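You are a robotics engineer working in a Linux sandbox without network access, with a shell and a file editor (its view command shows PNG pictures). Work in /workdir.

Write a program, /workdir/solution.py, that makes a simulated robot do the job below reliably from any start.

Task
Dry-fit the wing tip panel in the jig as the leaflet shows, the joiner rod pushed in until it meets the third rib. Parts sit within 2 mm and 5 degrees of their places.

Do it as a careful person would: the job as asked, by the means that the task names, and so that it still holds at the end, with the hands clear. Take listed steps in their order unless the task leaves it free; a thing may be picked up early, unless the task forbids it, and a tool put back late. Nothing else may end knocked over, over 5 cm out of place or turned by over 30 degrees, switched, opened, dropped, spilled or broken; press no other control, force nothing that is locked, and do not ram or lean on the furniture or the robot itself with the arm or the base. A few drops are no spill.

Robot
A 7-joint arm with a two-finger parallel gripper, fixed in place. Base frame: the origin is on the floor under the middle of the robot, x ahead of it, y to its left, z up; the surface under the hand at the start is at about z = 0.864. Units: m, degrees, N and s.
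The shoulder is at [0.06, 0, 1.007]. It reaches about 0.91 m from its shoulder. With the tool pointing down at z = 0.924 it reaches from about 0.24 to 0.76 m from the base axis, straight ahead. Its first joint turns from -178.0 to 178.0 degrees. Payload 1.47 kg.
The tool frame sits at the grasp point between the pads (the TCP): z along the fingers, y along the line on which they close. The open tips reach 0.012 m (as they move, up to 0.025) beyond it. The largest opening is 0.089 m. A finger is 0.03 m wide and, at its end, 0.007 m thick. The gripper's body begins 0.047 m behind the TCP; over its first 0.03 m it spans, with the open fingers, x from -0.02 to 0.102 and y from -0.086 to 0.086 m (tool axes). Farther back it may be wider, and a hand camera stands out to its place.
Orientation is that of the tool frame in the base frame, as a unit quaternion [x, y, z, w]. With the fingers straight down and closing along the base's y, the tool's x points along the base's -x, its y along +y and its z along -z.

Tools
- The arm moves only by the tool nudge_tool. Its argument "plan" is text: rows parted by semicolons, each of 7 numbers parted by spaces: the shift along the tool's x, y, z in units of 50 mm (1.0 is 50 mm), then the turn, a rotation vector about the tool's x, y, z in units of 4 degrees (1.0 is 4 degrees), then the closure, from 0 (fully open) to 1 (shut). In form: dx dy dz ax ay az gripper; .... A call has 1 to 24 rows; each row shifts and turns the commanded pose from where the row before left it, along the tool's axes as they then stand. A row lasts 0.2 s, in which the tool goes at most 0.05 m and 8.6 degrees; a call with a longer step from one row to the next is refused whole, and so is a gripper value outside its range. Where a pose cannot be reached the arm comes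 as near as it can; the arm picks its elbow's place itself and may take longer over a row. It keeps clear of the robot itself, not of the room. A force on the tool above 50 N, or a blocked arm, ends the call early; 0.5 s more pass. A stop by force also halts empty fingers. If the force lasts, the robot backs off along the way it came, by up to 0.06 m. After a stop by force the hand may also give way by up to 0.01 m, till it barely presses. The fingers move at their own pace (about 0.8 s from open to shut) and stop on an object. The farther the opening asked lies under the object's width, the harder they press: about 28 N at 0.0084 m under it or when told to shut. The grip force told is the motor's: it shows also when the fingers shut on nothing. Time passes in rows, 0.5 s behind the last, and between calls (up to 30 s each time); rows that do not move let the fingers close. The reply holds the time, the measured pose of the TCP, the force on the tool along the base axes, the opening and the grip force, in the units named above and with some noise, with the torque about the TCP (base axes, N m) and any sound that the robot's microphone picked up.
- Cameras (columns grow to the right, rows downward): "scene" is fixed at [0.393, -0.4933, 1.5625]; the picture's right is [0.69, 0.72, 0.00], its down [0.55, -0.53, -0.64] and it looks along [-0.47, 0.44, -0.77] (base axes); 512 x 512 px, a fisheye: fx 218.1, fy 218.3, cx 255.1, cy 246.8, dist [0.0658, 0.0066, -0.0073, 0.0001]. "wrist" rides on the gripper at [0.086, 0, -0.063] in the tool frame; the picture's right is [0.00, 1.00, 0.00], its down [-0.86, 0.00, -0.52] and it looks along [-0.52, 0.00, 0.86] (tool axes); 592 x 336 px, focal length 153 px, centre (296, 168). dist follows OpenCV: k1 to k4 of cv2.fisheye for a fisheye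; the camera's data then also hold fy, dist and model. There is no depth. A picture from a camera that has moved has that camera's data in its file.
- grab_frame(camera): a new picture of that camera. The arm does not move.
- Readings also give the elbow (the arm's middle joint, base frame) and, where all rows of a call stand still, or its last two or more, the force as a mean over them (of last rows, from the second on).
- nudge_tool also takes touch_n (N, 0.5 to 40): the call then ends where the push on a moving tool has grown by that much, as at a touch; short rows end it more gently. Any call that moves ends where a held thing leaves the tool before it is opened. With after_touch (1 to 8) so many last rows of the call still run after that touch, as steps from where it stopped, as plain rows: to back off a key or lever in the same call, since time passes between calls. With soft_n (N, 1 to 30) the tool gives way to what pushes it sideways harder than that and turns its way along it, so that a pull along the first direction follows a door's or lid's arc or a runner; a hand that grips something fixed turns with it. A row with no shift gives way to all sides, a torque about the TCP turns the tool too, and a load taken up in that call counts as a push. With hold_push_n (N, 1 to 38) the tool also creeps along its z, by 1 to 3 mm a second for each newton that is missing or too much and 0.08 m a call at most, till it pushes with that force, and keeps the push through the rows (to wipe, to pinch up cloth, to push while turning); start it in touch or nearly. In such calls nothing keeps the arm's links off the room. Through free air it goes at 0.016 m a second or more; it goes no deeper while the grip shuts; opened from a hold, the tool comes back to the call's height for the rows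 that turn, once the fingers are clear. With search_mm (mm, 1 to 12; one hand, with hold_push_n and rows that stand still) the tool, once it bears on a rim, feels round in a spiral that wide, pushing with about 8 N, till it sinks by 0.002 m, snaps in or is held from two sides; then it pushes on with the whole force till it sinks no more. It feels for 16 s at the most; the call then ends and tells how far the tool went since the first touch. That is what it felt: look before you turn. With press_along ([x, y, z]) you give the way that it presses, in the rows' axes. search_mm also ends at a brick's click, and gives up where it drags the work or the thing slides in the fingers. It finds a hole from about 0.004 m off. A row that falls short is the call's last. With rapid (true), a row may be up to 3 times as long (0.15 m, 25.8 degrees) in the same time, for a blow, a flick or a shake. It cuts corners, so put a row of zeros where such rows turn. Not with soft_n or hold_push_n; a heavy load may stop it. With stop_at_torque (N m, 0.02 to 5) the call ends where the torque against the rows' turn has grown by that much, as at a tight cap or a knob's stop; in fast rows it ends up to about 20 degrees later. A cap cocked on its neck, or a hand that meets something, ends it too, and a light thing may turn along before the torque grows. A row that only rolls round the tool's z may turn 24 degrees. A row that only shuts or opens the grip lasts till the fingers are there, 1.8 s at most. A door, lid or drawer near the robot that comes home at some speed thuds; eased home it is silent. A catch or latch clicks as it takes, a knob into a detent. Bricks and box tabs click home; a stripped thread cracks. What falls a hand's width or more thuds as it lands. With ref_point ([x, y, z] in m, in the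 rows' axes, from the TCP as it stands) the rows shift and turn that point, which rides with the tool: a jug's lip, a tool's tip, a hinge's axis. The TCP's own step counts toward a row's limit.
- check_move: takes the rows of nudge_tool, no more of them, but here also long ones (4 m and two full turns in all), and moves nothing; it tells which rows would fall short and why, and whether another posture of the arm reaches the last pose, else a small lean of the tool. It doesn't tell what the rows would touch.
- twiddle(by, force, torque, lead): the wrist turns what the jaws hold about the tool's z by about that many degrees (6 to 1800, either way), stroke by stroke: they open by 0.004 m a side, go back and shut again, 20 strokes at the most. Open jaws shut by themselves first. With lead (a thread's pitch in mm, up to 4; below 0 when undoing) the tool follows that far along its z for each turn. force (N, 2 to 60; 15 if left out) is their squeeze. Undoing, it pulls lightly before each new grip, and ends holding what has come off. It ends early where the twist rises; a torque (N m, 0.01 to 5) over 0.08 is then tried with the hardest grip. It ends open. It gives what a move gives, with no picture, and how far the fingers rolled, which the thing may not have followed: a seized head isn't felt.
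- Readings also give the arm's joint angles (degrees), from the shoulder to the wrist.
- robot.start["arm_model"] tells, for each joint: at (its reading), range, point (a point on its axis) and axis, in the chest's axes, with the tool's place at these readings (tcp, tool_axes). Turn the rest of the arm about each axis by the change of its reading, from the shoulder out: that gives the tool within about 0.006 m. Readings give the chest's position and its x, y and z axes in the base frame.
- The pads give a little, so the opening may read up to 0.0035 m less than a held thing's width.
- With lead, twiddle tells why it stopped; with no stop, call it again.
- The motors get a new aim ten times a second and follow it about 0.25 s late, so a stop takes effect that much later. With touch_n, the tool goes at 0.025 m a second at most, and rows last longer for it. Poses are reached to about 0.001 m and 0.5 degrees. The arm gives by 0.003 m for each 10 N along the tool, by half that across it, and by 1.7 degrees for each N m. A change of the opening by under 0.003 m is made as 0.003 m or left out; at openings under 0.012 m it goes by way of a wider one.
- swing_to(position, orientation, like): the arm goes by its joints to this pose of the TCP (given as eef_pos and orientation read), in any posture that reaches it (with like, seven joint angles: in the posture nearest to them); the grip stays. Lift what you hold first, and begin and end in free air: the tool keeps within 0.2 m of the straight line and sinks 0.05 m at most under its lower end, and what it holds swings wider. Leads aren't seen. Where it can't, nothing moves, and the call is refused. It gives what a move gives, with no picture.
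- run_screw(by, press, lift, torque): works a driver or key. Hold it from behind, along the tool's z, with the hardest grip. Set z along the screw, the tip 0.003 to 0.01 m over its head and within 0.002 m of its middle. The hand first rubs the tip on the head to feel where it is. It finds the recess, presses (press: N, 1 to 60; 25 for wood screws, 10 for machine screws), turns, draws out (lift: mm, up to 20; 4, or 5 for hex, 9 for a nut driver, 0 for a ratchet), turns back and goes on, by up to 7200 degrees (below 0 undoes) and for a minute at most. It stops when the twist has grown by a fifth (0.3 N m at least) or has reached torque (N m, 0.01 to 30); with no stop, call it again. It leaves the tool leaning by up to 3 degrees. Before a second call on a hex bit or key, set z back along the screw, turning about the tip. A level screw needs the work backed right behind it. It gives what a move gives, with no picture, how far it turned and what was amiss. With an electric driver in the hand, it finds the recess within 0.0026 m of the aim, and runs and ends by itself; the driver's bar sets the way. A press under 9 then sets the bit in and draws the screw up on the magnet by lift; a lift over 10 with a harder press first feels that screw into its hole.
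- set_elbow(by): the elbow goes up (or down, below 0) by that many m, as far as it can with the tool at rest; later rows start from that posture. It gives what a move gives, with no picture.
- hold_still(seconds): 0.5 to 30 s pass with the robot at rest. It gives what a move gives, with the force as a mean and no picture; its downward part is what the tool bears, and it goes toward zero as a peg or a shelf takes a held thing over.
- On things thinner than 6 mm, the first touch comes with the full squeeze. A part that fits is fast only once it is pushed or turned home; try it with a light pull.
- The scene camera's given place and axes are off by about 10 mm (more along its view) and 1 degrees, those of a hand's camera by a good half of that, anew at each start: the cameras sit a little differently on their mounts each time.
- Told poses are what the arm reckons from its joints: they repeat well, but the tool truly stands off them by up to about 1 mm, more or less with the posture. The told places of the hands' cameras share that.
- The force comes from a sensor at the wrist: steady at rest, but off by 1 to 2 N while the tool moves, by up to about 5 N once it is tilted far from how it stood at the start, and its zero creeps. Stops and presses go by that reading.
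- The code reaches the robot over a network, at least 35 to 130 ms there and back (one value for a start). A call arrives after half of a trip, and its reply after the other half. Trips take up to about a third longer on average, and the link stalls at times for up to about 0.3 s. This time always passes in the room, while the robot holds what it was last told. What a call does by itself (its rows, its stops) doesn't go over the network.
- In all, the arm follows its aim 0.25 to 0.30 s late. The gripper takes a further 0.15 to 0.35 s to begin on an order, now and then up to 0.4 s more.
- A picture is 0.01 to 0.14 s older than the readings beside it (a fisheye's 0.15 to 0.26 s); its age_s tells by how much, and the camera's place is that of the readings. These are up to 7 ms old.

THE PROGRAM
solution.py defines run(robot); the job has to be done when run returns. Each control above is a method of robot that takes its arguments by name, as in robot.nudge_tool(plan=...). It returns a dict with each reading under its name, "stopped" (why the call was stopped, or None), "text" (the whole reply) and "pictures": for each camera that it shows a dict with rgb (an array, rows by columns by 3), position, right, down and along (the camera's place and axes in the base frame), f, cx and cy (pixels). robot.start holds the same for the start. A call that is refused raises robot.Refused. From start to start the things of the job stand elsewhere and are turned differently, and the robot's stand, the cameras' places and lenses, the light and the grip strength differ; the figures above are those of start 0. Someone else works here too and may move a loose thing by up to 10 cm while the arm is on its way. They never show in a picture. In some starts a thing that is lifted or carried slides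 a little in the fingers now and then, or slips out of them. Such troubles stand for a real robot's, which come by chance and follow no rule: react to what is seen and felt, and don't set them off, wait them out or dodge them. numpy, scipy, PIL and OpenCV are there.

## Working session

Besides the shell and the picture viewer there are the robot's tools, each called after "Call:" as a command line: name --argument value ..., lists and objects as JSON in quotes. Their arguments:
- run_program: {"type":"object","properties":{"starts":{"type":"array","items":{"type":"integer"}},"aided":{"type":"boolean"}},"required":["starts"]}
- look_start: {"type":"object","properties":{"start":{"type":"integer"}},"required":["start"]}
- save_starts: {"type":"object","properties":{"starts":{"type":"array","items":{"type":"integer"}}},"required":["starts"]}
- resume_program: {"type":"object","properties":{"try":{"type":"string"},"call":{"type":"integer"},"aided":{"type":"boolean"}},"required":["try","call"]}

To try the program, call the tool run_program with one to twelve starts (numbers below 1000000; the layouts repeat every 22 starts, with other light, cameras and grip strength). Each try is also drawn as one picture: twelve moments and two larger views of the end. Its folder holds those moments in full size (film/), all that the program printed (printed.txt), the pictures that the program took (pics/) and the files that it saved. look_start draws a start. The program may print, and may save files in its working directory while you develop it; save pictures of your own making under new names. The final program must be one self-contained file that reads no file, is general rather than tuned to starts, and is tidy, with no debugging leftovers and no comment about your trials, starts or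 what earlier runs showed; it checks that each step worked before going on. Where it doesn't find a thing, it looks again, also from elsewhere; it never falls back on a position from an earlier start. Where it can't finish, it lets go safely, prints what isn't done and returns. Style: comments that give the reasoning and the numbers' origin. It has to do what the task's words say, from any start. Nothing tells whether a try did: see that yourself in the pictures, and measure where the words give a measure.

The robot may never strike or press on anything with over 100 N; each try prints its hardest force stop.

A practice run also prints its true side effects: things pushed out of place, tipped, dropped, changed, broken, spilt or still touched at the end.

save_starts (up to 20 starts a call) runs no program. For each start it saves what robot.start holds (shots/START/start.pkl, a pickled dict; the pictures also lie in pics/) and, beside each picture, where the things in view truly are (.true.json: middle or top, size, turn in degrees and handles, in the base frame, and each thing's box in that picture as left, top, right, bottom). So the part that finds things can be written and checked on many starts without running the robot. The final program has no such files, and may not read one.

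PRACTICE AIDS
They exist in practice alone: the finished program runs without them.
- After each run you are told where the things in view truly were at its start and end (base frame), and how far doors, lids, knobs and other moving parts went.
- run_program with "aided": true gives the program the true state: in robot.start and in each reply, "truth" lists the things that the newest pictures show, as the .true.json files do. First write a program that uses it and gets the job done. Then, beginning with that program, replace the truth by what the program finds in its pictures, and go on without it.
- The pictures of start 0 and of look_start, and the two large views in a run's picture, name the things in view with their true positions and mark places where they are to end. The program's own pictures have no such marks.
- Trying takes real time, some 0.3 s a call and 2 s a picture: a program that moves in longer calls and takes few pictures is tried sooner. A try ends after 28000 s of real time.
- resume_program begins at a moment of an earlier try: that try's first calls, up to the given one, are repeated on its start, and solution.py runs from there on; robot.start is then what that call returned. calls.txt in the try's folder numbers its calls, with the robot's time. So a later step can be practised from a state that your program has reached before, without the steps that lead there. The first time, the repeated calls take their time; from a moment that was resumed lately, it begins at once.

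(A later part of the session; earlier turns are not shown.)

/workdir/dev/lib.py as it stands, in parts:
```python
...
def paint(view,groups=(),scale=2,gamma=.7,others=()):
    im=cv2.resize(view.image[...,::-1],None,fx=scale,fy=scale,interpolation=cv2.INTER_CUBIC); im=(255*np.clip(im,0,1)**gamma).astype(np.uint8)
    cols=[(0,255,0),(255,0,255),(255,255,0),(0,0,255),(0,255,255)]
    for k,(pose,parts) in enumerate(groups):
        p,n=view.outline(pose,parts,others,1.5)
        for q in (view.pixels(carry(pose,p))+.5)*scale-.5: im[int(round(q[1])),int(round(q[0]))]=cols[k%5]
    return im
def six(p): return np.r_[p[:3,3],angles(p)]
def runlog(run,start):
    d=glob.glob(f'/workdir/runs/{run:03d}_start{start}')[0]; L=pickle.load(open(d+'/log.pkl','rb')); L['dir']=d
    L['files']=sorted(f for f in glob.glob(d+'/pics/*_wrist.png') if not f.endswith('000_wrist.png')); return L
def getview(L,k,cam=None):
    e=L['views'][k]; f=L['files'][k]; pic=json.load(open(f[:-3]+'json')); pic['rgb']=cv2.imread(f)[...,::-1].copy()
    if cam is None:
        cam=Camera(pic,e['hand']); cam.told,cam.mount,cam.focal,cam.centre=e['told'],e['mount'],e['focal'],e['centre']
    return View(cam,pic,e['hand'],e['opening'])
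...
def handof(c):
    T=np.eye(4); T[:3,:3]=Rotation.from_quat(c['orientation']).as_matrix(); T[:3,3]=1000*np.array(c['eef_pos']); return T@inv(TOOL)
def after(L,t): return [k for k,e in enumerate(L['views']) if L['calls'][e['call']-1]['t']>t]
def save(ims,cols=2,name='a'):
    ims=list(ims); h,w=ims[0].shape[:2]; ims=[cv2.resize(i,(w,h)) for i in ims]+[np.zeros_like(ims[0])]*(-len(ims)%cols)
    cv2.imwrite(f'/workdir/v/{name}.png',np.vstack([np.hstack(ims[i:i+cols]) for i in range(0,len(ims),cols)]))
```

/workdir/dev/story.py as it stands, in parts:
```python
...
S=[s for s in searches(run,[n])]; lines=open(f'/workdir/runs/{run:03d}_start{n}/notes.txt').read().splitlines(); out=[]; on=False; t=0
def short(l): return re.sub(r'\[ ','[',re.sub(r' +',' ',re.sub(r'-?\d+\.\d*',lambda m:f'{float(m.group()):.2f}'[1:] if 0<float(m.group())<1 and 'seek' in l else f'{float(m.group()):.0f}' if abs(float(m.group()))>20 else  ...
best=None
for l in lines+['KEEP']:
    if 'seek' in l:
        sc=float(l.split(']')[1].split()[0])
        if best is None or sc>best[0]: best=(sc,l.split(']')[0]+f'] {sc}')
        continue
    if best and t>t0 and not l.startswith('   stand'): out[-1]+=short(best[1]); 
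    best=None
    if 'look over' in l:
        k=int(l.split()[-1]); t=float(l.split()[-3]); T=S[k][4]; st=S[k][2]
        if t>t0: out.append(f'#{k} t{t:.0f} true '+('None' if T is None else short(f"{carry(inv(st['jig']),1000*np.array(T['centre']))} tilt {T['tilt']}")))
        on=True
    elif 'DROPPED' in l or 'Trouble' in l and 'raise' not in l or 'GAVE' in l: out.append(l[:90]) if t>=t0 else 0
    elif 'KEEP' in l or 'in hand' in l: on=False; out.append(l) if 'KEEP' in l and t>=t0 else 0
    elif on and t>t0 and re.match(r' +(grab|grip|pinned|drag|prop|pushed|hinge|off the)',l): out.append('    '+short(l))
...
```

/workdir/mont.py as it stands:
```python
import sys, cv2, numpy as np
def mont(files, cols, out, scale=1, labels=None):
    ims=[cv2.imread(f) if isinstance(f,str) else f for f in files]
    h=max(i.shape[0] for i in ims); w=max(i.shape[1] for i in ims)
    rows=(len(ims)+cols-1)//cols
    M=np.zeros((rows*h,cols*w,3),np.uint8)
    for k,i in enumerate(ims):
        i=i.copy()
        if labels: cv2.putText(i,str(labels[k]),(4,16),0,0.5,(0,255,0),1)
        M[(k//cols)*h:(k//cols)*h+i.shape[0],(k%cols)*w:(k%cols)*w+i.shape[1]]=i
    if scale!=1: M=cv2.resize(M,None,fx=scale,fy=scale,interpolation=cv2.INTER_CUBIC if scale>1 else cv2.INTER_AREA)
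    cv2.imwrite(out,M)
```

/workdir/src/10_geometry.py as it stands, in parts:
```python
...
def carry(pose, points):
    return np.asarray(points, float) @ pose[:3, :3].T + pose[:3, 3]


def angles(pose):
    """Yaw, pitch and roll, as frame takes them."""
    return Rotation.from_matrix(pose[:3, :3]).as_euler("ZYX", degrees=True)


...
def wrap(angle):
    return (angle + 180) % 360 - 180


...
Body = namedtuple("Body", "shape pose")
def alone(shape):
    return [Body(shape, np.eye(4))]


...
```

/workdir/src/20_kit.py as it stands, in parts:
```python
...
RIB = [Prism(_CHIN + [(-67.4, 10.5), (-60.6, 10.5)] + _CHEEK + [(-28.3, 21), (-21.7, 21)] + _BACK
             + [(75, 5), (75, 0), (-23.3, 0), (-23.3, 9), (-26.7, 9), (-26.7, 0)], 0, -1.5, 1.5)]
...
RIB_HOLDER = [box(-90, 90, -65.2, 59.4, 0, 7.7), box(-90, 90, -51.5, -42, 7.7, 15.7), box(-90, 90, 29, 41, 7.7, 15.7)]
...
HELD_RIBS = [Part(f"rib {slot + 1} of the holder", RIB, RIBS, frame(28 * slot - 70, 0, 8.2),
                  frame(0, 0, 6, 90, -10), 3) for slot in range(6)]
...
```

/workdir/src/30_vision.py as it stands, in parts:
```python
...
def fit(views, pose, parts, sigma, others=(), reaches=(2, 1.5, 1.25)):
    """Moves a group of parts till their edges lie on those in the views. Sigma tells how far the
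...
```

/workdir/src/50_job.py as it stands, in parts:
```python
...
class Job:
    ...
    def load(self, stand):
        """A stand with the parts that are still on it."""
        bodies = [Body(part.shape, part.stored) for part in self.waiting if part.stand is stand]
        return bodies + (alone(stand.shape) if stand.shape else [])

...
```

```bash
cd /workdir && python3 - <<'E'
exec(open('/workdir/dev/lib.py').read())
for n,t0 in ((59,768),):
    L=runlog(35,n); J=L['jig']; yaw=angles(J)[0]
    for c in L['calls']:
        if c['t']<t0: continue
        T=c['truth'] or []
        def f(t): return ' '.join(f'{x:.1f}' for x in carry(inv(J),1000*np.array(t['centre'])))+f" y{wrap(t['yaw']-yaw):.0f} t{t['tilt']}"
        ribs=sorted([t for t in T if 'bored' in t['name']],key=lambda t:carry(inv(J),1000*np.array(t['centre']))[0])
        rod=[t for t in T if 'carbon' in t['name']]
        print(c['t'],' '.join(f'{x:.1f}' for x in six(inv(J)@handof(c))),'F',' '.join(f'{x:.1f}' for x in J[:3,:3].T@c['contact_force']),'S' if c['stopped'] else '','|',*[f(t)+' |' for t in rod+ribs])
E
```

```text
770.3 -265.4 -19.0 58.0 15.7 -0.0 -0.1 F 0.4 0.2 -0.9  | -203.8 -1.8 65.1 y-164 t12 | -125.3 -9.6 13.1 y-0 t0 | -74.4 -9.6 13.1 y-0 t0 |
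771.3 -264.4 -10.9 57.9 -0.2 0.0 0.0 F 0.2 -0.1 -0.6  | -201.0 -11.7 65.1 y180 t12 | -125.3 -9.6 13.1 y-0 t0 | -74.4 -9.6 13.1 y-0 t0 |
773.5 -264.6 -11.0 19.7 -0.0 0.0 0.0 F 0.3 0.1 -1.0  | -200.3 -11.0 27.1 y180 t12 | -125.3 -9.6 13.1 y-0 t0 | -74.4 -9.6 13.1 y-0 t0 |
776.8 -264.4 -11.0 -2.0 -0.0 0.0 0.0 F 0.4 0.2 -0.6 S | -200.3 -11.0 5.1 y180 t12 | -125.3 -9.6 13.1 y-0 t0 | -74.4 -9.6 13.1 y-0 t0 |
778.0 -264.3 -11.0 -2.5 -0.0 0.0 0.0 F 0.4 0.4 -1.0 S | -200.3 -11.0 5.1 y180 t12 | -125.3 -9.6 13.1 y-0 t0 | -74.4 -9.6 13.1 y-0 t0 |
779.1 -264.6 -11.1 5.3 -0.0 0.1 -0.0 F 0.3 0.1 -0.8  | -200.3 -11.0 13.1 y180 t12 | -125.3 -9.6 13.1 y-0 t0 | -74.4 -9.6 13.1 y-0 t0 |
780.2 -258.9 -11.0 5.2 -0.0 0.1 -0.0 F 0.2 0.4 -0.9  | -194.6 -11.0 13.1 y180 t12 | -125.3 -9.6 13.1 y-0 t0 | -74.4 -9.6 13.1 y-0 t0 |
781.4 -247.8 -10.6 5.1 -0.0 0.1 -0.0 F 0.2 0.2 -1.0  | -184.0 -10.3 13.1 y180 t12 | -123.9 -9.6 13.1 y-0 t2 | -74.4 -9.6 13.1 y-0 t0 |
782.8 -248.0 -10.8 3.7 -0.0 0.0 0.0 F 0.2 0.2 -0.7 S | -184.0 -10.3 11.1 y180 t12 | -124.6 -10.3 13.1 y-0 t0 | -74.4 -9.6 13.1 y-0 t0 |
785.3 -208.5 -10.6 3.7 -0.0 0.0 0.0 F 0.4 0.4 -0.9  | -144.4 -10.3 12.1 y180 t12 | -123.9 -9.6 13.1 y-0 t1 | -74.4 -9.6 13.1 y-0 t0 |
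786.5 -208.9 -10.7 3.5 -0.0 -0.1 0.0 F 0.2 0.4 -0.4 S | -145.1 -11.0 12.1 y180 t12 | -123.9 -9.6 13.1 y-0 t1 | -74.4 -9.6 13.1 y-0 t0 |
787.4 -208.8 -10.7 3.5 -0.0 0.0 0.0 F 0.2 0.2 -0.3  | -145.1 -11.0 12.1 y180 t12 | -123.9 -9.6 13.1 y-0 t0 | -74.4 -9.6 13.1 y-0 t0 |
788.4 -208.6 -10.8 3.5 -0.0 0.0 0.0 F -0.1 0.1 -0.6 S | -145.1 -11.0 12.1 y180 t12 | -123.9 -9.6 13.1 y-0 t0 | -74.4 -9.6 13.1 y-0 t0 |
789.3 -208.3 -10.7 3.6 -0.0 0.0 0.0 F 0.2 0.1 -0.9  | -144.4 -10.3 12.1 y180 t12 | -123.9 -9.6 13.1 y-0 t0 | -74.4 -9.6 13.1 y-0 t0 |
790.3 -208.4 -10.2 3.3 -0.2 -0.3 -0.0 F 0.4 0.2 0.2 S | -144.4 -10.3 12.1 y180 t12 | -123.9 -9.6 13.1 y-0 t0 | -74.4 -9.6 13.1 y-0 t0 |
791.2 -207.5 -10.9 4.5 -0.2 0.6 -0.1 F 0.6 0.3 -1.0  | -143.7 -11.0 12.1 y180 t12 | -123.9 -9.6 13.1 y-0 t0 | -74.4 -9.6 13.1 y-0 t0 |
792.4 -203.1 -10.9 4.4 -0.2 0.5 -0.1 F 0.5 0.2 -0.4 S | -139.5 -11.0 12.1 y180 t12 | -124.6 -10.3 13.1 y-0 t0 | -74.4 -9.6 13.1 y-0 t0 |
793.5 -206.9 -11.5 2.4 0.6 -1.0 -0.2 F 0.6 0.3 -0.7  | -143.7 -11.0 12.1 y-179 t12 | -124.6 -10.3 13.1 y-0 t0 | -74.4 -9.6 13.1 y-0 t0 |
794.7 -204.9 -12.2 2.2 0.6 -0.8 -0.2 F 0.4 0.4 -1.0 S | -141.6 -11.7 12.1 y-179 t12 | -124.6 -10.3 13.1 y-0 t0 | -74.4 -9.6 13.1 y-0 t0 |
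795.5 -207.8 -9.7 3.5 -1.1 0.2 -0.2 F 0.5 0.2 -1.1  | -143.7 -11.0 12.1 y179 t12 | -123.9 -9.6 13.1 y-0 t0 | -74.4 -9.6 13.1 y-0 t1 |
796.8 -197.9 -9.3 3.8 -0.9 0.2 -0.1 F 0.4 0.2 -0.8  | -134.5 -10.3 12.1 y179 t12 | -123.9 -9.6 13.1 y-0 t0 | -73.7 -10.3 13.1 y-0 t0 |
798.0 -197.9 -9.4 3.4 -0.9 0.2 -0.2 F 0.1 0.2 -0.3 S | -134.5 -10.3 12.1 y179 t12 | -123.9 -9.6 13.1 y-0 t0 | -73.7 -10.3 13.1 y-0 t0 |
799.2 -196.5 -9.9 3.6 -0.9 0.1 -0.2 F 0.4 0.4 -0.4 S | -132.4 -11.0 12.1 y179 t12 | -123.9 -9.6 13.1 y-0 t0 | -74.4 -11.0 14.1 y-0 t1 |
800.8 -195.8 -9.2 3.6 -0.9 0.2 -0.1 F 0.6 0.4 -0.8  | -131.7 -10.3 12.1 y179 t12 | -123.9 -9.6 13.1 y-0 t0 | -73.7 -10.3 13.1 y-0 t0 |
802.1 -195.9 -9.4 29.2 -0.9 0.2 -0.1 F 0.3 0.1 -0.7  | -131.7 -10.3 12.1 y179 t12 | -123.9 -9.6 13.1 y-0 t0 | -73.7 -10.3 13.1 y-0 t0 |
803.0 -196.1 -9.6 28.8 -0.9 0.2 -0.1 F 0.3 0.1 -0.9  | -131.7 -10.3 12.1 y179 t12 | -123.9 -9.6 13.1 y-0 t0 | -73.7 -10.3 13.1 y-0 t0 |
804.0 -195.7 -9.0 58.9 -0.9 0.2 -0.1 F 0.4 0.3 -0.5  | -131.7 -10.3 12.1 y179 t12 | -123.9 -9.6 13.1 y-0 t0 | -73.7 -10.3 13.1 y-0 t0 |
805.8 -195.7 -9.0 58.9 -0.9 0.2 -0.1 F 0.4 0.2 -0.6  | -131.7 -10.3 12.1 y179 t12 | -123.9 -9.6 13.1 y-0 t0 | -73.7 -10.3 13.1 y-0 t0 |
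806.7 -208.9 -6.8 58.8 0.1 0.1 -0.0 F 0.5 0.2 -0.5  | -131.7 -10.3 12.1 y179 t12 | -123.9 -9.6 13.1 y-0 t0 | -73.7 -10.3 13.1 y-0 t0 |
809.4 -208.8 -6.7 6.4 0.1 0.2 -0.1 F -0.1 0.4 0.2  | -132.4 -11.0 11.1 y179 t13 | -123.9 -9.6 13.1 y-0 t2 | -75.8 -11.0 20.1 y2 t5 |
811.1 -194.5 -7.0 7.8 -0.0 0.1 -0.0 F 0.9 0.4 1.2 S | -132.4 -11.0 11.1 y179 t16 | -124.6 -10.3 13.1 y-0 t0 | -75.8 -11.0 21.1 y2 t5 |
812.3 -194.0 -7.0 7.9 0.1 0.1 -0.0 F 0.6 0.1 1.8 S | -131.0 -11.0 12.1 y179 t18 | -124.6 -10.3 13.1 y-0 t0 | -75.8 -11.0 21.1 y1 t6 |
813.6 -190.9 -7.1 7.8 -0.0 0.1 -0.0 F 0.5 0.6 2.2 S | -128.9 -11.7 16.1 y179 t18 | -124.6 -10.3 17.1 y-0 t7 | -76.5 -11.7 30.1 y3 t16 |
815.0 -186.3 -6.9 9.3 0.4 0.4 0.1 F 1.2 0.8 2.5 S | -125.3 -11.0 12.1 y179 t16 | -124.6 -10.3 13.1 y-0 t3 | -73.7 -10.3 21.1 y-2 t9 |
816.2 -184.9 -6.4 9.1 -0.0 -0.2 -0.2 F 1.4 -0.1 3.2 S | -123.9 -11.0 13.1 y179 t16 | -124.6 -10.3 13.1 y-0 t4 | -75.1 -10.3 20.1 y-1 t9 |
817.5 -184.4 -7.2 9.5 0.4 0.0 0.1 F -0.4 0.6 0.5 S | -121.8 -11.7 13.1 y180 t15 | -124.6 -10.3 13.1 y-0 t4 | -74.4 -11.0 21.1 y-2 t10 |
819.0 -173.7 -7.6 11.2 0.3 0.0 0.1 F 0.9 0.6 1.4 S | -121.1 -11.0 13.1 y179 t16 | -124.6 -10.3 13.1 y-0 t5 | -74.4 -11.0 21.1 y-3 t10 |
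820.4 -172.6 -6.8 11.2 0.4 0.0 0.1 F 0.9 0.5 1.7 S | -119.7 -11.0 13.1 y179 t16 | -125.3 -9.6 13.1 y-0 t5 | -74.4 -11.0 21.1 y-4 t10 |
821.5 -170.8 -7.2 11.6 0.6 0.4 0.2 F -3.3 0.6 4.4  | -117.5 -11.7 14.1 y179 t16 | -123.9 -9.6 13.1 y-0 t0 | -73.7 -10.3 21.1 y-4 t10 |
822.5 -178.1 -7.1 10.3 0.3 0.0 0.1 F 1.4 0.4 2.4  | -119.7 -11.0 13.1 y179 t16 | -125.3 -9.6 13.1 y-0 t5 | -75.8 -11.0 20.1 y-0 t10 |
823.4 -178.2 -7.4 10.3 0.4 0.1 -0.0 F 0.8 0.4 0.8  | -120.4 -11.7 13.1 y179 t15 | -125.3 -9.6 13.1 y-0 t4 | -75.8 -11.0 20.1 y-0 t10 |
824.2 -178.1 -6.0 10.2 -0.0 0.1 0.3 F 1.6 -0.1 5.6  | -120.4 -10.3 13.1 y179 t21 | -125.3 -9.6 13.1 y-0 t4 | -75.8 -11.0 21.1 y-0 t10 |
825.1 -178.1 -6.4 10.3 -0.2 0.1 0.1 F 0.6 -0.1 0.2  | -119.7 -11.0 13.1 y179 t20 | -125.3 -9.6 13.1 y-0 t4 | -75.8 -11.0 21.1 y-0 t10 |
```

```bash
cd /workdir && for s in 51 53 54 55 57 58 60; do echo == $s; sed -n '/KEEP cap/,$p' runs/035_start$s/notes.txt | grep 'plan\|peck\|eased\|fed\|pushed\|GAVE\|FINAL' | cut -c1-110; done
```

```text
== 51
    plan True -3.14 [ 0.64 -0.07  0.3 ]
    peck 0.0 0.0 [  6.85 -10.78  13.5    0.11  -0.22   0.07] [ 0.57 -0.    0.1 ]
    eased True [-247.28  -10.93    2.33    0.11   -0.33    3.11] [ 0.35 -0.35  0.8 ]
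    eased True [-207.96  -10.69    2.63    0.11   -0.33    3.11] [ 0.42 -0.14  0.9 ]
    peck 0.0 0.0 [  5.71 -10.62  12.     0.11  -0.22   0.07] [ 0.28 -0.    0.8 ]
    eased True [-198.13  -10.35    2.83    0.11   -0.33    3.11] [ 0.49 -0.21  1.  ]
    fed [-53.18 -10.14  12.3    0.11  -0.22   0.07] [0.35 0.07 1.5 ]
    pushed -0.24 [-0.85  0.    0.8 ]
FINAL [-1.3 -1.2 -1.3  0.3 -0.2]
== 53
    plan True -2.91 [ 0.35  0.49 -0.3 ]
    peck 0.0 0.0 [  7.17 -10.45  12.2   -0.     0.15   0.16] [ 0.43  0.85 -0.5 ]
    eased True [-247.62   -9.54    2.79   -0.01    0.1     7.16] [ 0.43  0.42 -0.5 ]
    eased True [-208.24   -9.78    2.49   -0.02   -0.05    7.09] [0.21 0.78 0.2 ]
    peck 0.0 0.0 [  2.78 -10.61  10.4   -0.     0.15   0.16] [ 0.07  0.64 -0.1 ]
    peck -0.3 0.3 [  7.32 -11.46  10.57  -0.5   -0.34   0.12] [ 0.43  0.71 -0.4 ]
    eased True [-196.91   -9.75    1.29   -0.51   -0.53    7.06] [0.07 0.49 0.1 ]
    fed [-52.99 -11.27  11.37  -0.5   -0.34   0.12] [ 0.    0.71 -0.3 ]
    pushed 0.03 [-0.99  0.57  0.1 ]
FINAL [-1.4 -1.7 -2.1 -0.7 -0.9]
== 54
    plan True -3.14 [ 0.57  0.57 -0.4 ]
    peck 0.0 0.0 [  7.04 -10.85  12.6    0.17   0.01   0.01] [ 0.35  0.49 -0.8 ]
    eased True [-247.98   -8.93    4.26    0.12   -0.08   24.01] [ 0.14  0.42 -0.4 ]
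    eased True [-207.91   -9.11    4.18    0.24   -0.06   24.13] [ 0.28  1.27 -0.1 ]
    peck 0.0 0.0 [ -0.77 -10.93  12.47   0.28   0.03   0.13] [0.35 0.92 0.  ]
    peck -0.3 0.3 [  1.86 -11.54  12.84  -0.42  -0.5    0.01] [ 0.42  0.99 -0.7 ]
    peck 0.1 -0.6 [ -1.5  -10.88  12.07   0.15   0.43   0.08] [ 0.57  0.71 -0.8 ]
    peck 0.5 0.6 [  2.65 -10.84  13.23   0.51  -0.8    0.05] [ 0.35  1.34 -0.6 ]
    peck -0.9 -0.2 [  1.78 -11.31  13.42  -0.84   0.01   0.09] [ 0.42  0.71 -0.8 ]
    peck 0.8 -0.5 [ -0.32 -10.7   11.82   0.69   0.73   0.18] [ 0.28  1.41 -0.2 ]
    peck -0.3 1.1 [ -0.94 -11.34  13.12  -0.17  -1.07  -0.02] [0.5  1.06 0.  ]
    peck -0.5 -1.1 [  1.34 -11.29  11.16  -0.54   1.44  -0.26] [ 0.35  0.92 -0.8 ]
    peck 1.2 0.4 [  2.83 -10.33  12.36   1.25  -0.33   0.05] [ 0.35  1.2  -0.8 ]
    peck -1.2 0.5 [  0.76 -12.24  12.64  -1.31  -0.5   -0.15] [ 0.   1.7 -0.7]
    peck 0.6 -1.3 [  6.17 -10.98  11.95   0.41   1.16   0.15] [ 0.35  1.2  -0.8 ]
    eased True [-199.05   -9.67    5.89    0.37    1.07   24.15] [ 0.35  1.06 -0.3 ]
    fed [-50.97 -10.51  10.19   0.69   1.75  -0.11] [ 0.07  1.63 -0.2 ]
    pushed 0.19 [-0.64  0.64 -0.8 ]
FINAL [-1.6 -1.1 -1.2  0.1 -0.1]
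== 55
    plan True -3.14 [ 0.   -0.14  0.1 ]
    peck 0.0 0.0 [  6.77 -10.22  12.3    0.25   0.2   -0.02] [-0.21 -0.21  0.3 ]
    eased True [-247.98  -11.02    3.5     0.25    0.21   -0.09] [-0.28 -0.    0.5 ]
    eased True [-208.31  -10.93    3.6     0.25    0.21   -0.09] [-0.21 -0.21  0.6 ]
    peck 0.0 0.0 [  2.99 -10.57  11.64   0.25   0.05  -0.09] [-0.21 -0.07  0.5 ]
    peck -0.3 0.3 [  7.36 -11.22  12.28  -0.37  -0.42  -0.02] [-0.14 -0.    0.4 ]
    eased True [-197.14  -10.4     3.     -0.26   -0.26   -0.02] [-0.42 -0.28  0.6 ]
    fed [-51.53 -11.05  12.58  -0.26  -0.42  -0.02] [-0.57  0.14  0.5 ]
    pushed -0.1 [-0.99 -0.14  0.2 ]
FINAL [-1.1 -1.4 -1.5 -0.4 -0.6]
== 57
    plan True -1.81 [ 0.14 -0.14  0.  ]
    peck 0.0 0.0 [  6.13 -11.08  12.07   0.24   0.01   0.13] [ 0.35 -0.21 -0.3 ]
    eased True [-248.4   -11.32    4.56    0.25    0.06    4.06] [ 0.21 -0.07  0.2 ]
    eased True [-208.66  -10.57    4.06    0.25    0.06    4.06] [ 0.28 -0.28  0.3 ]
    peck 0.0 0.0 [  5.53 -11.2   11.5    0.23  -0.14   0.06] [ 0.07 -0.07  0.2 ]
    eased True [-198.97  -11.19    4.06    0.25    0.06    4.06] [ 0.07 -0.07  0.3 ]
    fed [-52.35 -10.86  11.57   0.24   0.01   0.13] [ 0.14  0.   -0.2 ]
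    pushed 0.08 [-0.5   0.07 -0.2 ]
FINAL [-0.9 -1.2 -1.2 -0.7 -0.6]
== 58
    plan True -2.14 [-0.5  -0.64  0.6 ]
    peck 0.0 0.0 [  6.92 -11.06  12.11  -0.18   0.05   0.21] [-0.28 -0.28 -0.2 ]
    eased True [-247.13  -10.17    3.99   -0.16    0.07    7.05] [-0.   -0.42  0.2 ]
    eased True [-207.81   -9.92    4.09   -0.16    0.07    7.05] [-0.21 -0.21  0.4 ]
    peck 0.0 0.0 [  6.43 -11.14  11.7   -0.18   0.01   0.11] [-0.14 -0.57  0.  ]
    eased True [-197.91   -9.97    3.89   -0.15    0.22    7.11] [-0.21 -0.78  0.4 ]
    fed [-52.25 -11.87  12.1   -0.18   0.01   0.11] [-0.   -0.57 -0.1 ]
    pushed -0.11 [-1.06 -0.49 -0.3 ]
FINAL [-1.  -0.8 -1.2 -0.  -0.1]
== 60
    plan True -3.11 [ 0.28  0.   -0.1 ]
    peck 0.0 0.0 [  6.66 -10.78  12.5   -0.05  -0.08   0.09] [ 0.14 -0.14 -0.6 ]
    eased True [-248.09  -10.13    3.4    -0.04    0.      5.09] [ 0.14  0.   -0.2 ]
    eased True [-208.02  -10.51    3.6    -0.05   -0.1     5.13] [0.14 0.28 0.3 ]
    peck 0.0 0.0 [  0.64 -11.18  11.7   -0.05  -0.08   0.09] [-0.14  0.14 -0.2 ]
    peck -0.3 0.3 [  6.01 -11.68  11.72  -0.57  -0.27   0.18] [0.42 0.14 0.  ]
    eased True [-198.76  -10.11    3.4    -0.46   -0.24    5.07] [ 0.14 -0.14  0.3 ]
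    fed [-51.88 -11.78  12.42  -0.57  -0.32   0.07] [-0.07  0.35 -0.1 ]
    pushed -0.1 [-0.92  0.49  0.  ]
FINAL [-0.5 -0.9 -0.7  0.5  0.1]
```

```bash
cd /workdir && cat > dev/rod.py <<'E'
# rod.py RUN START t0 t1: hand, rod and bored ribs per call
exec(open('/workdir/dev/lib.py').read())
L=runlog(int(sys.argv[1]),int(sys.argv[2])); J=L['jig']; yaw=angles(J)[0]; t0,t1=map(float,sys.argv[3:5])
for c in L['calls']:
    if not t0<=c['t']<=t1: continue
    T=c['truth'] or []
    def f(t): return ' '.join(f'{x:.1f}' for x in carry(inv(J),1000*np.array(t['centre'])))+f" y{(wrap(t['yaw']-yaw)+90)%180-90:.0f} t{t['tilt']}"
    ribs=sorted([t for t in T if 'bored' in t['name']],key=lambda t:carry(inv(J),1000*np.array(t['centre']))[0])
    rod=[t for t in T if 'carbon' in t['name']]
    print(c['t'],' '.join(f'{x:.1f}' for x in six(inv(J)@handof(c))),'F',' '.join(f'{x:.1f}' for x in J[:3,:3].T@c['contact_force']),'S' if c['stopped'] else '','|',*[f(t)+' |' for t in rod+ribs])
E
python3 dev/rod.py 35 52 788 822; grep -a "stopped" runs/035_start52/calls.txt | tail -3 | cut -c1-300; python3 - <<'E'
exec(open('/workdir/dev/lib.py').read())
L=runlog(35,52)
print([c['text'] for c in L['calls'] if 803<c['t']<807][:2])
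E
```

```text
789.1 -264.1 -8.9 20.0 -0.0 0.1 25.2 F 0.6 -0.2 0.1  | -201.3 -11.9 26.2 y0 t12 | -125.7 -11.2 17.2 y0 t3 | -75.5 -10.5 13.2 y0 t0 |
792.4 -264.4 -9.4 -1.1 -0.0 0.0 25.1 F 1.1 -0.5 0.4 S | -201.3 -11.9 5.2 y0 t12 | -125.7 -11.2 17.2 y0 t3 | -75.5 -10.5 13.2 y0 t0 |
793.7 -264.6 -9.5 -1.6 0.0 0.1 25.1 F 1.0 -0.4 0.4 S | -202.0 -12.6 5.2 y0 t12 | -125.7 -11.2 17.2 y0 t3 | -75.5 -10.5 13.2 y0 t0 |
794.8 -264.5 -9.3 5.9 0.0 0.1 25.1 F 0.7 -0.4 -0.3  | -202.0 -12.6 12.2 y0 t12 | -125.7 -11.2 17.2 y0 t3 | -75.5 -10.5 13.2 y0 t0 |
795.8 -258.2 -9.0 6.1 0.0 0.1 25.1 F 0.9 -0.2 0.3  | -195.7 -11.9 12.2 y0 t12 | -125.7 -11.2 17.2 y0 t3 | -75.5 -10.5 13.2 y0 t0 |
797.0 -253.2 -9.6 5.5 -0.2 0.1 25.1 F 0.8 -0.4 -0.3 S | -190.7 -12.6 12.2 y0 t12 | -125.0 -10.5 13.2 y0 t1 | -74.8 -9.8 13.2 y0 t0 |
797.9 -257.3 -8.7 5.2 -0.1 -0.3 24.8 F 1.3 -0.1 0.3  | -194.3 -11.9 12.2 y0 t12 | -125.0 -10.5 13.2 y0 t0 | -74.8 -9.8 13.2 y0 t0 |
799.1 -248.1 -9.8 5.0 0.0 -0.4 24.8 F 0.6 -0.4 -0.5  | -185.1 -12.6 12.2 y0 t12 | -124.3 -11.2 13.2 y0 t1 | -74.8 -9.8 13.2 y0 t0 |
800.5 -247.6 -9.2 4.1 -0.0 -0.4 24.9 F 1.1 -0.1 0.8 S | -185.1 -12.6 11.2 y0 t12 | -124.3 -11.2 13.2 y0 t0 | -74.8 -9.8 13.2 y0 t0 |
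802.8 -208.3 -9.4 4.3 0.0 -0.4 24.8 F 0.1 0.1 0.3  | -145.5 -12.6 12.2 y0 t11 | -124.3 -11.2 13.2 y0 t0 | -74.8 -9.8 13.2 y0 t0 |
804.2 -207.9 -9.3 4.1 0.0 -0.5 24.8 F 0.2 -0.4 0.8 S | -144.8 -11.9 12.2 y0 t11 | -124.3 -11.2 13.2 y0 t0 | -74.8 -9.8 13.2 y0 t0 |
805.0 -207.9 -9.2 4.2 -0.0 -0.4 24.9 F 0.4 0.0 1.0  | -144.8 -11.9 12.2 y0 t11 | -124.3 -11.2 13.2 y0 t0 | -74.8 -9.8 13.2 y0 t0 |
806.1 -206.9 -9.9 4.6 0.1 -0.5 24.9 F 1.1 0.2 0.2 S | -144.1 -12.6 12.2 y0 t11 | -125.0 -10.5 13.2 y1 t1 | -75.5 -10.5 13.2 y0 t0 |
807.0 -207.6 -8.4 3.8 -0.5 -0.6 24.9 F 1.4 0.4 1.2  | -144.8 -11.9 12.2 y-1 t11 | -125.7 -11.2 13.2 y1 t1 | -75.5 -10.5 13.2 y0 t0 |
808.0 -207.3 -8.8 3.8 -0.5 -0.6 24.9 F 1.1 0.8 1.0 S | -144.8 -11.9 12.2 y-1 t11 | -125.7 -11.2 13.2 y0 t1 | -75.5 -10.5 13.2 y0 t0 |
808.9 -207.4 -9.2 5.4 -0.3 0.5 25.2 F 0.7 1.0 0.7  | -144.8 -11.9 12.2 y0 t11 | -125.7 -11.2 13.2 y0 t0 | -75.5 -10.5 13.2 y0 t0 |
810.1 -204.4 -9.1 5.4 -0.2 0.4 25.1 F 1.1 0.5 0.8 S | -141.2 -12.6 12.2 y0 t11 | -125.7 -11.2 13.2 y0 t0 | -75.5 -10.5 13.2 y0 t1 |
811.0 -207.4 -10.0 3.3 0.4 -1.1 25.0 F 1.7 1.1 0.9  | -144.8 -13.3 12.2 y0 t11 | -125.7 -11.2 13.2 y0 t0 | -75.5 -10.5 13.2 y0 t1 |
812.1 -206.5 -10.1 3.4 0.4 -1.1 25.0 F 1.4 0.6 0.7 S | -144.1 -12.6 12.2 y0 t11 | -125.7 -11.2 13.2 y0 t2 | -75.5 -10.5 13.2 y0 t0 |
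813.0 -208.0 -8.2 4.2 -1.0 -0.2 24.8 F 1.3 0.6 0.5  | -145.5 -12.6 12.2 y-1 t11 | -125.7 -11.2 13.2 y0 t2 | -75.5 -10.5 13.2 y0 t1 |
814.2 -205.3 -7.9 4.3 -1.0 -0.2 24.8 F 0.9 0.1 0.1 S | -142.6 -12.6 12.2 y-1 t11 | -125.7 -11.2 13.2 y1 t0 | -74.8 -11.2 13.2 y0 t0 |
815.0 -208.0 -10.8 5.5 0.9 0.4 25.2 F 1.3 0.5 0.2  | -144.8 -13.3 12.2 y1 t11 | -125.7 -11.2 13.2 y1 t0 | -74.8 -11.2 13.2 y0 t0 |
816.1 -207.0 -10.8 5.3 0.8 0.4 25.2 F 1.2 0.1 0.5 S | -144.1 -12.6 12.2 y1 t11 | -125.7 -11.2 13.2 y1 t1 | -74.8 -11.2 13.2 y0 t0 |
817.0 -207.3 -8.8 2.8 -0.6 -1.3 25.2 F 0.3 0.4 1.1  | -144.8 -11.9 12.2 y-1 t11 | -125.7 -11.2 13.2 y0 t1 | -74.8 -11.2 13.2 y0 t0 |
818.1 -204.3 -8.4 2.6 -0.7 -1.3 25.1 F 1.3 0.2 0.6 S | -141.9 -11.9 12.2 y-1 t11 | -125.7 -11.2 13.2 y1 t2 | -74.8 -11.2 13.2 y0 t4 |
819.0 -208.0 -8.3 5.8 -0.8 0.7 25.0 F 1.1 0.6 -0.1  | -145.5 -12.6 13.2 y-1 t11 | -125.7 -11.2 14.2 y1 t1 | -75.5 -10.5 13.2 y0 t3 |
820.2 -205.0 -8.4 5.8 -0.9 0.7 24.9 F 0.7 0.7 0.2 S | -142.6 -12.6 13.2 y-1 t11 | -125.7 -11.2 13.2 y1 t1 | -75.5 -10.5 13.2 y0 t0 |
821.0 -207.4 -11.4 3.9 1.1 -0.5 25.0 F 1.0 0.8 0.6  | -144.8 -13.3 12.2 y1 t11 | -125.7 -11.2 13.2 y1 t1 | -75.5 -10.5 13.2 y0 t0 |
["t: 804.2\neef_pos: [0.1077, 0.7272, 0.9066]\norientation: [0.903, -0.373, 0.086, -0.197]\ncontact_force: [-0.1, -0.4, 0.8]\ntorque: [0.06, -0.03, 0.04]\ngrip_width: 0.0099\ngrasp_force: 23.0\njoint angles: [73.8, 46.8, 27.7, 68.9, -46.0, 57.7, 157.6]\nelbow: [0.105, 0.2429, 1.1739]\njoints allow a turn about the tool's z of: [20.0, -340.0]\nchest position: [0.0001, -0.0, 1.0068]\nchest axes: [[1.0, 0.0, 0.0], [0.0, 1.0, 0.0], [0.0, 0.0, 1.0]]\nstopped in row 4: the force on the tool changed by as much as was asked; the commanded pose now lies on the row's line, as far along as the tool got", "t: 805.0\neef_pos: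 [0.1077, 0.7272, 0.9067]\norientation: [0.902, -0.373, 0.086, -0.198]\ncontact_force: [0.3, -0.3, 1.0]\nmean force: [0.26, -0.43, 0.83]\ntorque: [0.03, 0.04, 0.04]\ngrip_width: 0.0099\ngrasp_force: 22.7\njoint angles: [73.8, 46.8, 27.7, 69.0, -46.0, 57.7, 157.6]\nelbow: [0.105, 0.2419, 1.1741]\njoints allow a turn about the tool's z of: [20.0, -340.0]\nchest position: [0.0001, -0.0, 1.0068]\nchest axes: [[1.0, 0.0, 0.0], [0.0, 1.0, 0.0], [0.0, 0.0, 1.0]]"]
```

```bash
cd /workdir && cat > dev/short.sh <<'E'
#!/bin/bash
# short.sh RUN START FROM TO: notes between two KEEP marks, compact
sed -n "/KEEP $3 /,/KEEP $4 /p" runs/$(printf %03d $1)_start$2/notes.txt | grep -v '^    [a-z].*(.*)\|~~\|\^\^' | python3 -c "
import sys,re
for l in sys.stdin: print(re.sub(r'\[ ','[',re.sub(r' +',' ',re.sub(r'-?\d+\.\d*',lambda m:(f'{float(m.group()):.1f}' if abs(float(m.group()))<20 else f'{float(m.group()):.0f}').replace('-0.0','0').replace('.0','') if not re.match(r'0\.\d\d?$',m.group()) or '[' not in l or m.start()<l.find(']') or l[m.end():].count(']') else m.group(),l.rstrip()))))
"
E
chmod +x dev/short.sh; dev/short.sh 35 50 rib6 block; dev/short.sh 35 61 rib5 rib6 | head -30;  python3 - <<'E'
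exec(open('/workdir/dev/lib.py').read())
L=runlog(35,50); J=L['jig']
for c in L['calls'][-9:]: print(c['t'],six(handof(c)).round(0),c['joint angles'],c['stopped'])
E
```

```text
KEEP rib6 t 460
Traceback (most recent call last):
 File "solution.py", line 1643, in run
 File "solution.py", line 1487, in install
 File "solution.py", line 1458, in fetch
 File "solution.py", line 951, in pick
 File "solution.py", line 875, in visit
 File "solution.py", line 865, in which_way
 File "solution.py", line 716, in travel
 File "solution.py", line 692, in go
<run_path>.Trouble: the arm did not get through (stopped in row 3: the arm was blocked (arm near the robot's body); the commanded pose is now the measured one)

KEEP rib5 t 409
rib 6 of the holder stand [-0.6 0 -2.2 -0.1 0.7 0.3] 0.55
Traceback (most recent call last):
 File "solution.py", line 951, in pick
 File "solution.py", line 890, in visit
<run_path>.Trouble: the rib holder is nowhere to be seen

During handling of the above exception, another exception occurred:

Traceback (most recent call last):
 File "solution.py", line 1643, in run
 File "solution.py", line 1487, in install
 File "solution.py", line 1458, in fetch
 File "solution.py", line 957, in pick
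 File "solution.py", line 890, in visit
<run_path>.Trouble: the rib holder is nowhere to be seen

455.6 [342. 491. 922. 135.  -0. -12.] [-65.5, -19.0, 121.8, 110.2, 17.5, 49.0, -85.9] None
457.5 [342. 492. 907. 135.  -0. -12.] [-66.3, -20.3, 122.6, 111.3, 19.2, 47.2, -87.1] stopped in row 6: the force on the tool changed by as much as was asked; the commanded pose now lies on the row's line, as far along as the tool got
458.8 [342. 492. 933. 135.   0. -12.] [-64.4, -18.3, 120.4, 109.4, 16.8, 50.4, -85.5] None
459.6 [342. 491. 932. 135.   0. -12.] [-63.0, -19.2, 118.7, 109.3, 18.0, 50.7, -86.3] None
460.4 [342. 492. 939. 135.   0. -12.] [-62.8, -18.9, 118.4, 108.5, 17.7, 51.6, -86.0] None
462.5 [ 127.  411. 1034.   81.   -0.   -0.] [-42.7, 20.1, 132.1, 114.7, -15.1, 79.2, 13.2] None
467.4 [ 360.  305. 1034.   45.   -0.    0.] [-60.8, 25.1, 119.1, 111.7, -21.8, 81.8, 18.6] None
473.5 [  -8.  644. 1035.   96.   -2.   -0.] [-69.6, -42.8, 147.6, 44.7, 21.5, 94.9, -8.3] None
478.0 [  -7.  648. 1028.   92.   -3.    0.] [-68.3, -42.2, 145.8, 47.8, 22.9, 92.4, -5.0] stopped in row 3: the arm was blocked (arm near the robot's body); the commanded pose is now the measured one
```

```bash
cd /workdir && python3 - <<'E'
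exec(open('/workdir/dev/lib.py').read())
for n in range(50,62):
    L=runlog(35,n); Q=np.array([c['joint angles'] for c in L['calls']]); print(n,Q.min(0).round(),Q.max(0).round())
L=runlog(35,50); last=None
for c in L['calls']:
    q=np.array(c['joint angles'])
    if last is None or abs(q[2]-last[2])>14: print(c['t'],six(handof(c)).round(0),q, c['text'].split('elbow: ')[1].split('\n')[0]); last=q
import pickle
print([ (j['range']) for j in pickle.load(open('/workdir/shots/0/start.pkl','rb'))['arm_model']['joints']] if 'joints' in pickle.load(open('/workdir/shots/0/start.pkl','rb'))['arm_model'] else pickle.load(open('/workdir/shots/0/start.pkl','rb'))['arm_model'])
E
```

```text
50 [ -84.  -43.  -12.   41.  -48.   38. -138.] [ 79.  56. 148. 140.  34.  95. 112.]
51 [-105.  -53.   -6.   43.  -49.   39. -100.] [ 84.  66. 156. 152.  24. 104. 141.]
52 [ -89.  -62.  -13.   43.  -65.   38. -142.] [ 84.  67. 152. 142.  42.  98. 159.]
53 [ -98.  -65.  -12.   42.  -55.   42. -116.] [ 71.  66. 138. 141.  51.  94. 108.]
54 [  -7.  -17.  -18.   38.  -50.   43. -121.] [ 80.  64.  68. 125.  14. 100. 149.]
55 [ -92.  -56.   -8.   43.  -46.   41. -104.] [ 88.  61. 148. 153.  42.  94. 111.]
56 [-110.  -62.  -57.   42.  -39.   41. -149.] [ 86.  50. 141. 124.  52.  99.  98.]
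57 [ -15.  -36.   -9.   43.  -50.   40. -130.] [ 75.  66.  70. 147.  30. 105. 138.]
58 [ -29.  -31.  -13.   38.  -46.   38. -122.] [ 66.  64.  77. 140.  24.  96. 135.]
59 [ -97.  -60.   -7.   42.  -47.   38. -144.] [ 67.  42. 149. 148.  49.  96. 110.]
60 [ -92.  -60.   -9.   44.  -48.   38. -138.] [ 68.  42. 150. 144.  43.  92. 117.]
61 [  18.  -35.  -14.   43.  -33.   44. -111.] [ 88.  55.  54. 131.  14. 103. 112.]
0.0 [ 368.  282. 1128.  180.    0.    0.] [  41.3   -9.6    1.    96.5    0.2   93.  -137.7] [0.0619, 0.0029, 1.3049]
23.6 [263. 584. 949. 135.   0.  -0.] [ 58.4  30.9  17.8  75.   -9.5  75.6 -58.8] [0.148, 0.173, 1.2329]
28.2 [334. 499. 950.  45.  -0.   0.] [59.9 19.   1.5 91.2 -0.4 69.8 16.6] [0.132, 0.1261, 1.2671]
142.6 [ 127.  411. 1034.   81.    0.   -0.] [ 59.1 -12.8  19.4 114.5   4.2  77.9  -3.8] [0.0362, -0.0049, 1.304]
146.7 [ 361.  304. 1034.   45.    0.    0.] [ 41.2 -10.    3.6 112.5   0.8  77.5  -0.6] [0.059, 0.0029, 1.3051]
169.7 [173. 675. 940.  45. -10.   0.] [ 71.1  38.4  18.4  67.  -19.1  68.8  45.9] [0.116, 0.215, 1.2049]
240.1 [253. 684. 939. 135.  -0. -12.] [ 55.7  47.6  39.   58.7 -36.6  73.1 -44.6] [0.1701, 0.2202, 1.1741]
332.7 [323. 614. 939. 135.  -0. -12.] [ 30.7  43.7  58.2  77.1 -45.5  70.3 -44.2] [0.2279, 0.1519, 1.2001]
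362.6 [315. 534. 940.  45. -10.  -0.] [-62.5 -29.5 117.2  98.5  27.1  59.5   2.9] [0.025, 0.1681, 1.25]
385.0 [359. 578. 939. 135.   0. -12.] [-82.3 -33.1 135.3  85.5  22.6  59.1 -84.4] [0.0708, 0.195, 1.2321]
404.3 [427. 247. 939.  42. -10.   0.] [-27.  -23.1  55.5 132.6  26.8  53.7 -28.8] [0.002, 0.0781, 1.288]
416.2 [350. 499. 938.  45. -10.   0.] [-61.6 -28.8 111.6 102.5  29.5  58.9  -3.7] [0.0282, 0.162, 1.255]
445.9 [394. 542. 939. 135.   0. -12.] [-82.7 -31.4 131.3  89.6  24.7  58.4 -90.8] [0.076, 0.1861, 1.2391]
473.5 [  -8.  644. 1035.   96.   -2.   -0.] [-69.6 -42.8 147.6  44.7  21.5  94.9  -8.3] [0.006, 0.2271, 1.1919]
{'at': [32.4, -1.58, 0.5, 80.07, 0.0, 101.53, -147.14], 'range': [[-175.0, 175.0], [-116.0, 118.0], [-175.0, 175.0], [-3.0, 181.0], [-175.0, 175.0], [-95.0, 178.0], [-175.0, 175.0]], 'point': [[0.06, 0.0, 0.0], [0.06, 0.0, 0.0], [0.0532, -0.0043, 0.2929], [0.0972, 0.0242, 0.2943], [0.366, 0.1981, 0.4386], [0.366, 0.1981, 0.4386], [0.4298, 0.2394, 0.3416]], 'axis': [[0.0, 0.0, 1.0], [-0.5358, 0.8443, 0.0], [-0.0233, -0.0148, 0.9996], [-0.5432, 0.8396, -0.0002], [0.8227, 0.5323, 0.1995], [-0.5432, 0.8396, -0.0003], [-0.0001, -0.0004, -1.0]], 'slides': [False, False, False, False, False, False, False], 'tcp': [0.4298, 0.2393, 0.1918], 'tool_axes': [[-1.0, -0.0007, 0.0001], [-0.0007, 1.0, -0.0004], [-0.0001, -0.0004, -1.0]]}
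```

```bash
cd /workdir && python3 - <<'E'
exec(open('/workdir/dev/lib.py').read())
L=runlog(35,61); k=after(L,409)[0]; st=pickle.load(open(L['dir']+'/state_rib5.pkl','rb'))
v=getview(L,k); load=[Body(RIB,HELD_RIBS[5].stored)]+alone(RIB_HOLDER)
p=fit([v],st['stands']['rib holder'],load,(3,3,1,.2,.2,1)); print(p.support,six(inv(L['jig'])@p.pose))
save([paint(v),paint(v,[(p.pose,load)])],1)
import re
for n in range(50,62):
    t=open(f'/workdir/runs/035_start{n}/notes.txt').read()
    print(n,[float(x) for x in re.findall(r' stand \[.*\] ([\d.]+)',t)])
E
```

```text
0.5736842105263158 [279.2   36.34 -16.66   0.51  -0.01   0.01]
50 [0.74, 0.78, 0.87, 0.87, 0.84, 0.88, 0.85, 0.84, 0.72]
51 [0.8, 0.85, 0.9, 0.91, 0.89, 0.87, 0.88, 0.86, 0.79, 0.91, 1.0, 0.76, 0.84, 0.77]
52 [0.75, 0.74, 0.77, 0.76, 0.74, 0.81, 0.72, 0.67, 0.7, 0.54, 0.61, 0.68, 0.95, 0.66, 0.85, 0.75]
53 [0.75, 0.86, 0.85, 0.85, 0.84, 0.85, 0.81, 0.82, 0.78, 0.77, 0.9, 0.96, 0.7, 0.89, 0.75]
54 [0.78, 0.87, 0.81, 0.82, 0.84, 0.86, 0.84, 0.83, 0.75, 0.92, 0.96, 0.7, 0.87, 0.76]
55 [0.8, 0.91, 0.86, 0.86, 0.84, 0.86, 0.85, 0.83, 0.77, 0.95, 1.0, 0.74, 0.85, 0.79]
56 [0.81, 0.83, 0.75, 0.8, 0.84, 0.87, 0.87, 0.87, 0.88, 0.86, 0.87, 0.82, 0.79, 0.77, 0.78, 0.81, 0.74, 0.77, 0.84, 0.8, 1.0, 1.0, 0.94, 0.99, 0.91, 0.89]
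57 [0.74, 0.8, 0.75, 0.74, 0.77, 0.81, 0.78, 0.73, 0.7, 0.72, 0.98, 0.67, 0.85, 0.78]
58 [0.79, 0.8, 0.84, 0.86, 0.82, 0.84, 0.83, 0.83, 0.78, 1.0, 0.84, 1.0, 0.78, 0.91, 0.75]
59 [0.75, 0.76, 0.84, 0.83, 0.84, 0.86, 0.82, 0.83, 0.77, 0.71, 0.9, 1.0, 0.67, 0.83, 0.81]
60 [0.84, 0.88, 0.84, 0.86, 0.86, 0.91, 0.86, 0.82, 0.81, 0.96, 1.0, 0.76, 0.86, 0.8]
61 [0.74, 0.74, 0.72, 0.7, 0.7, 0.72, 0.67, 0.62, 0.55]
```

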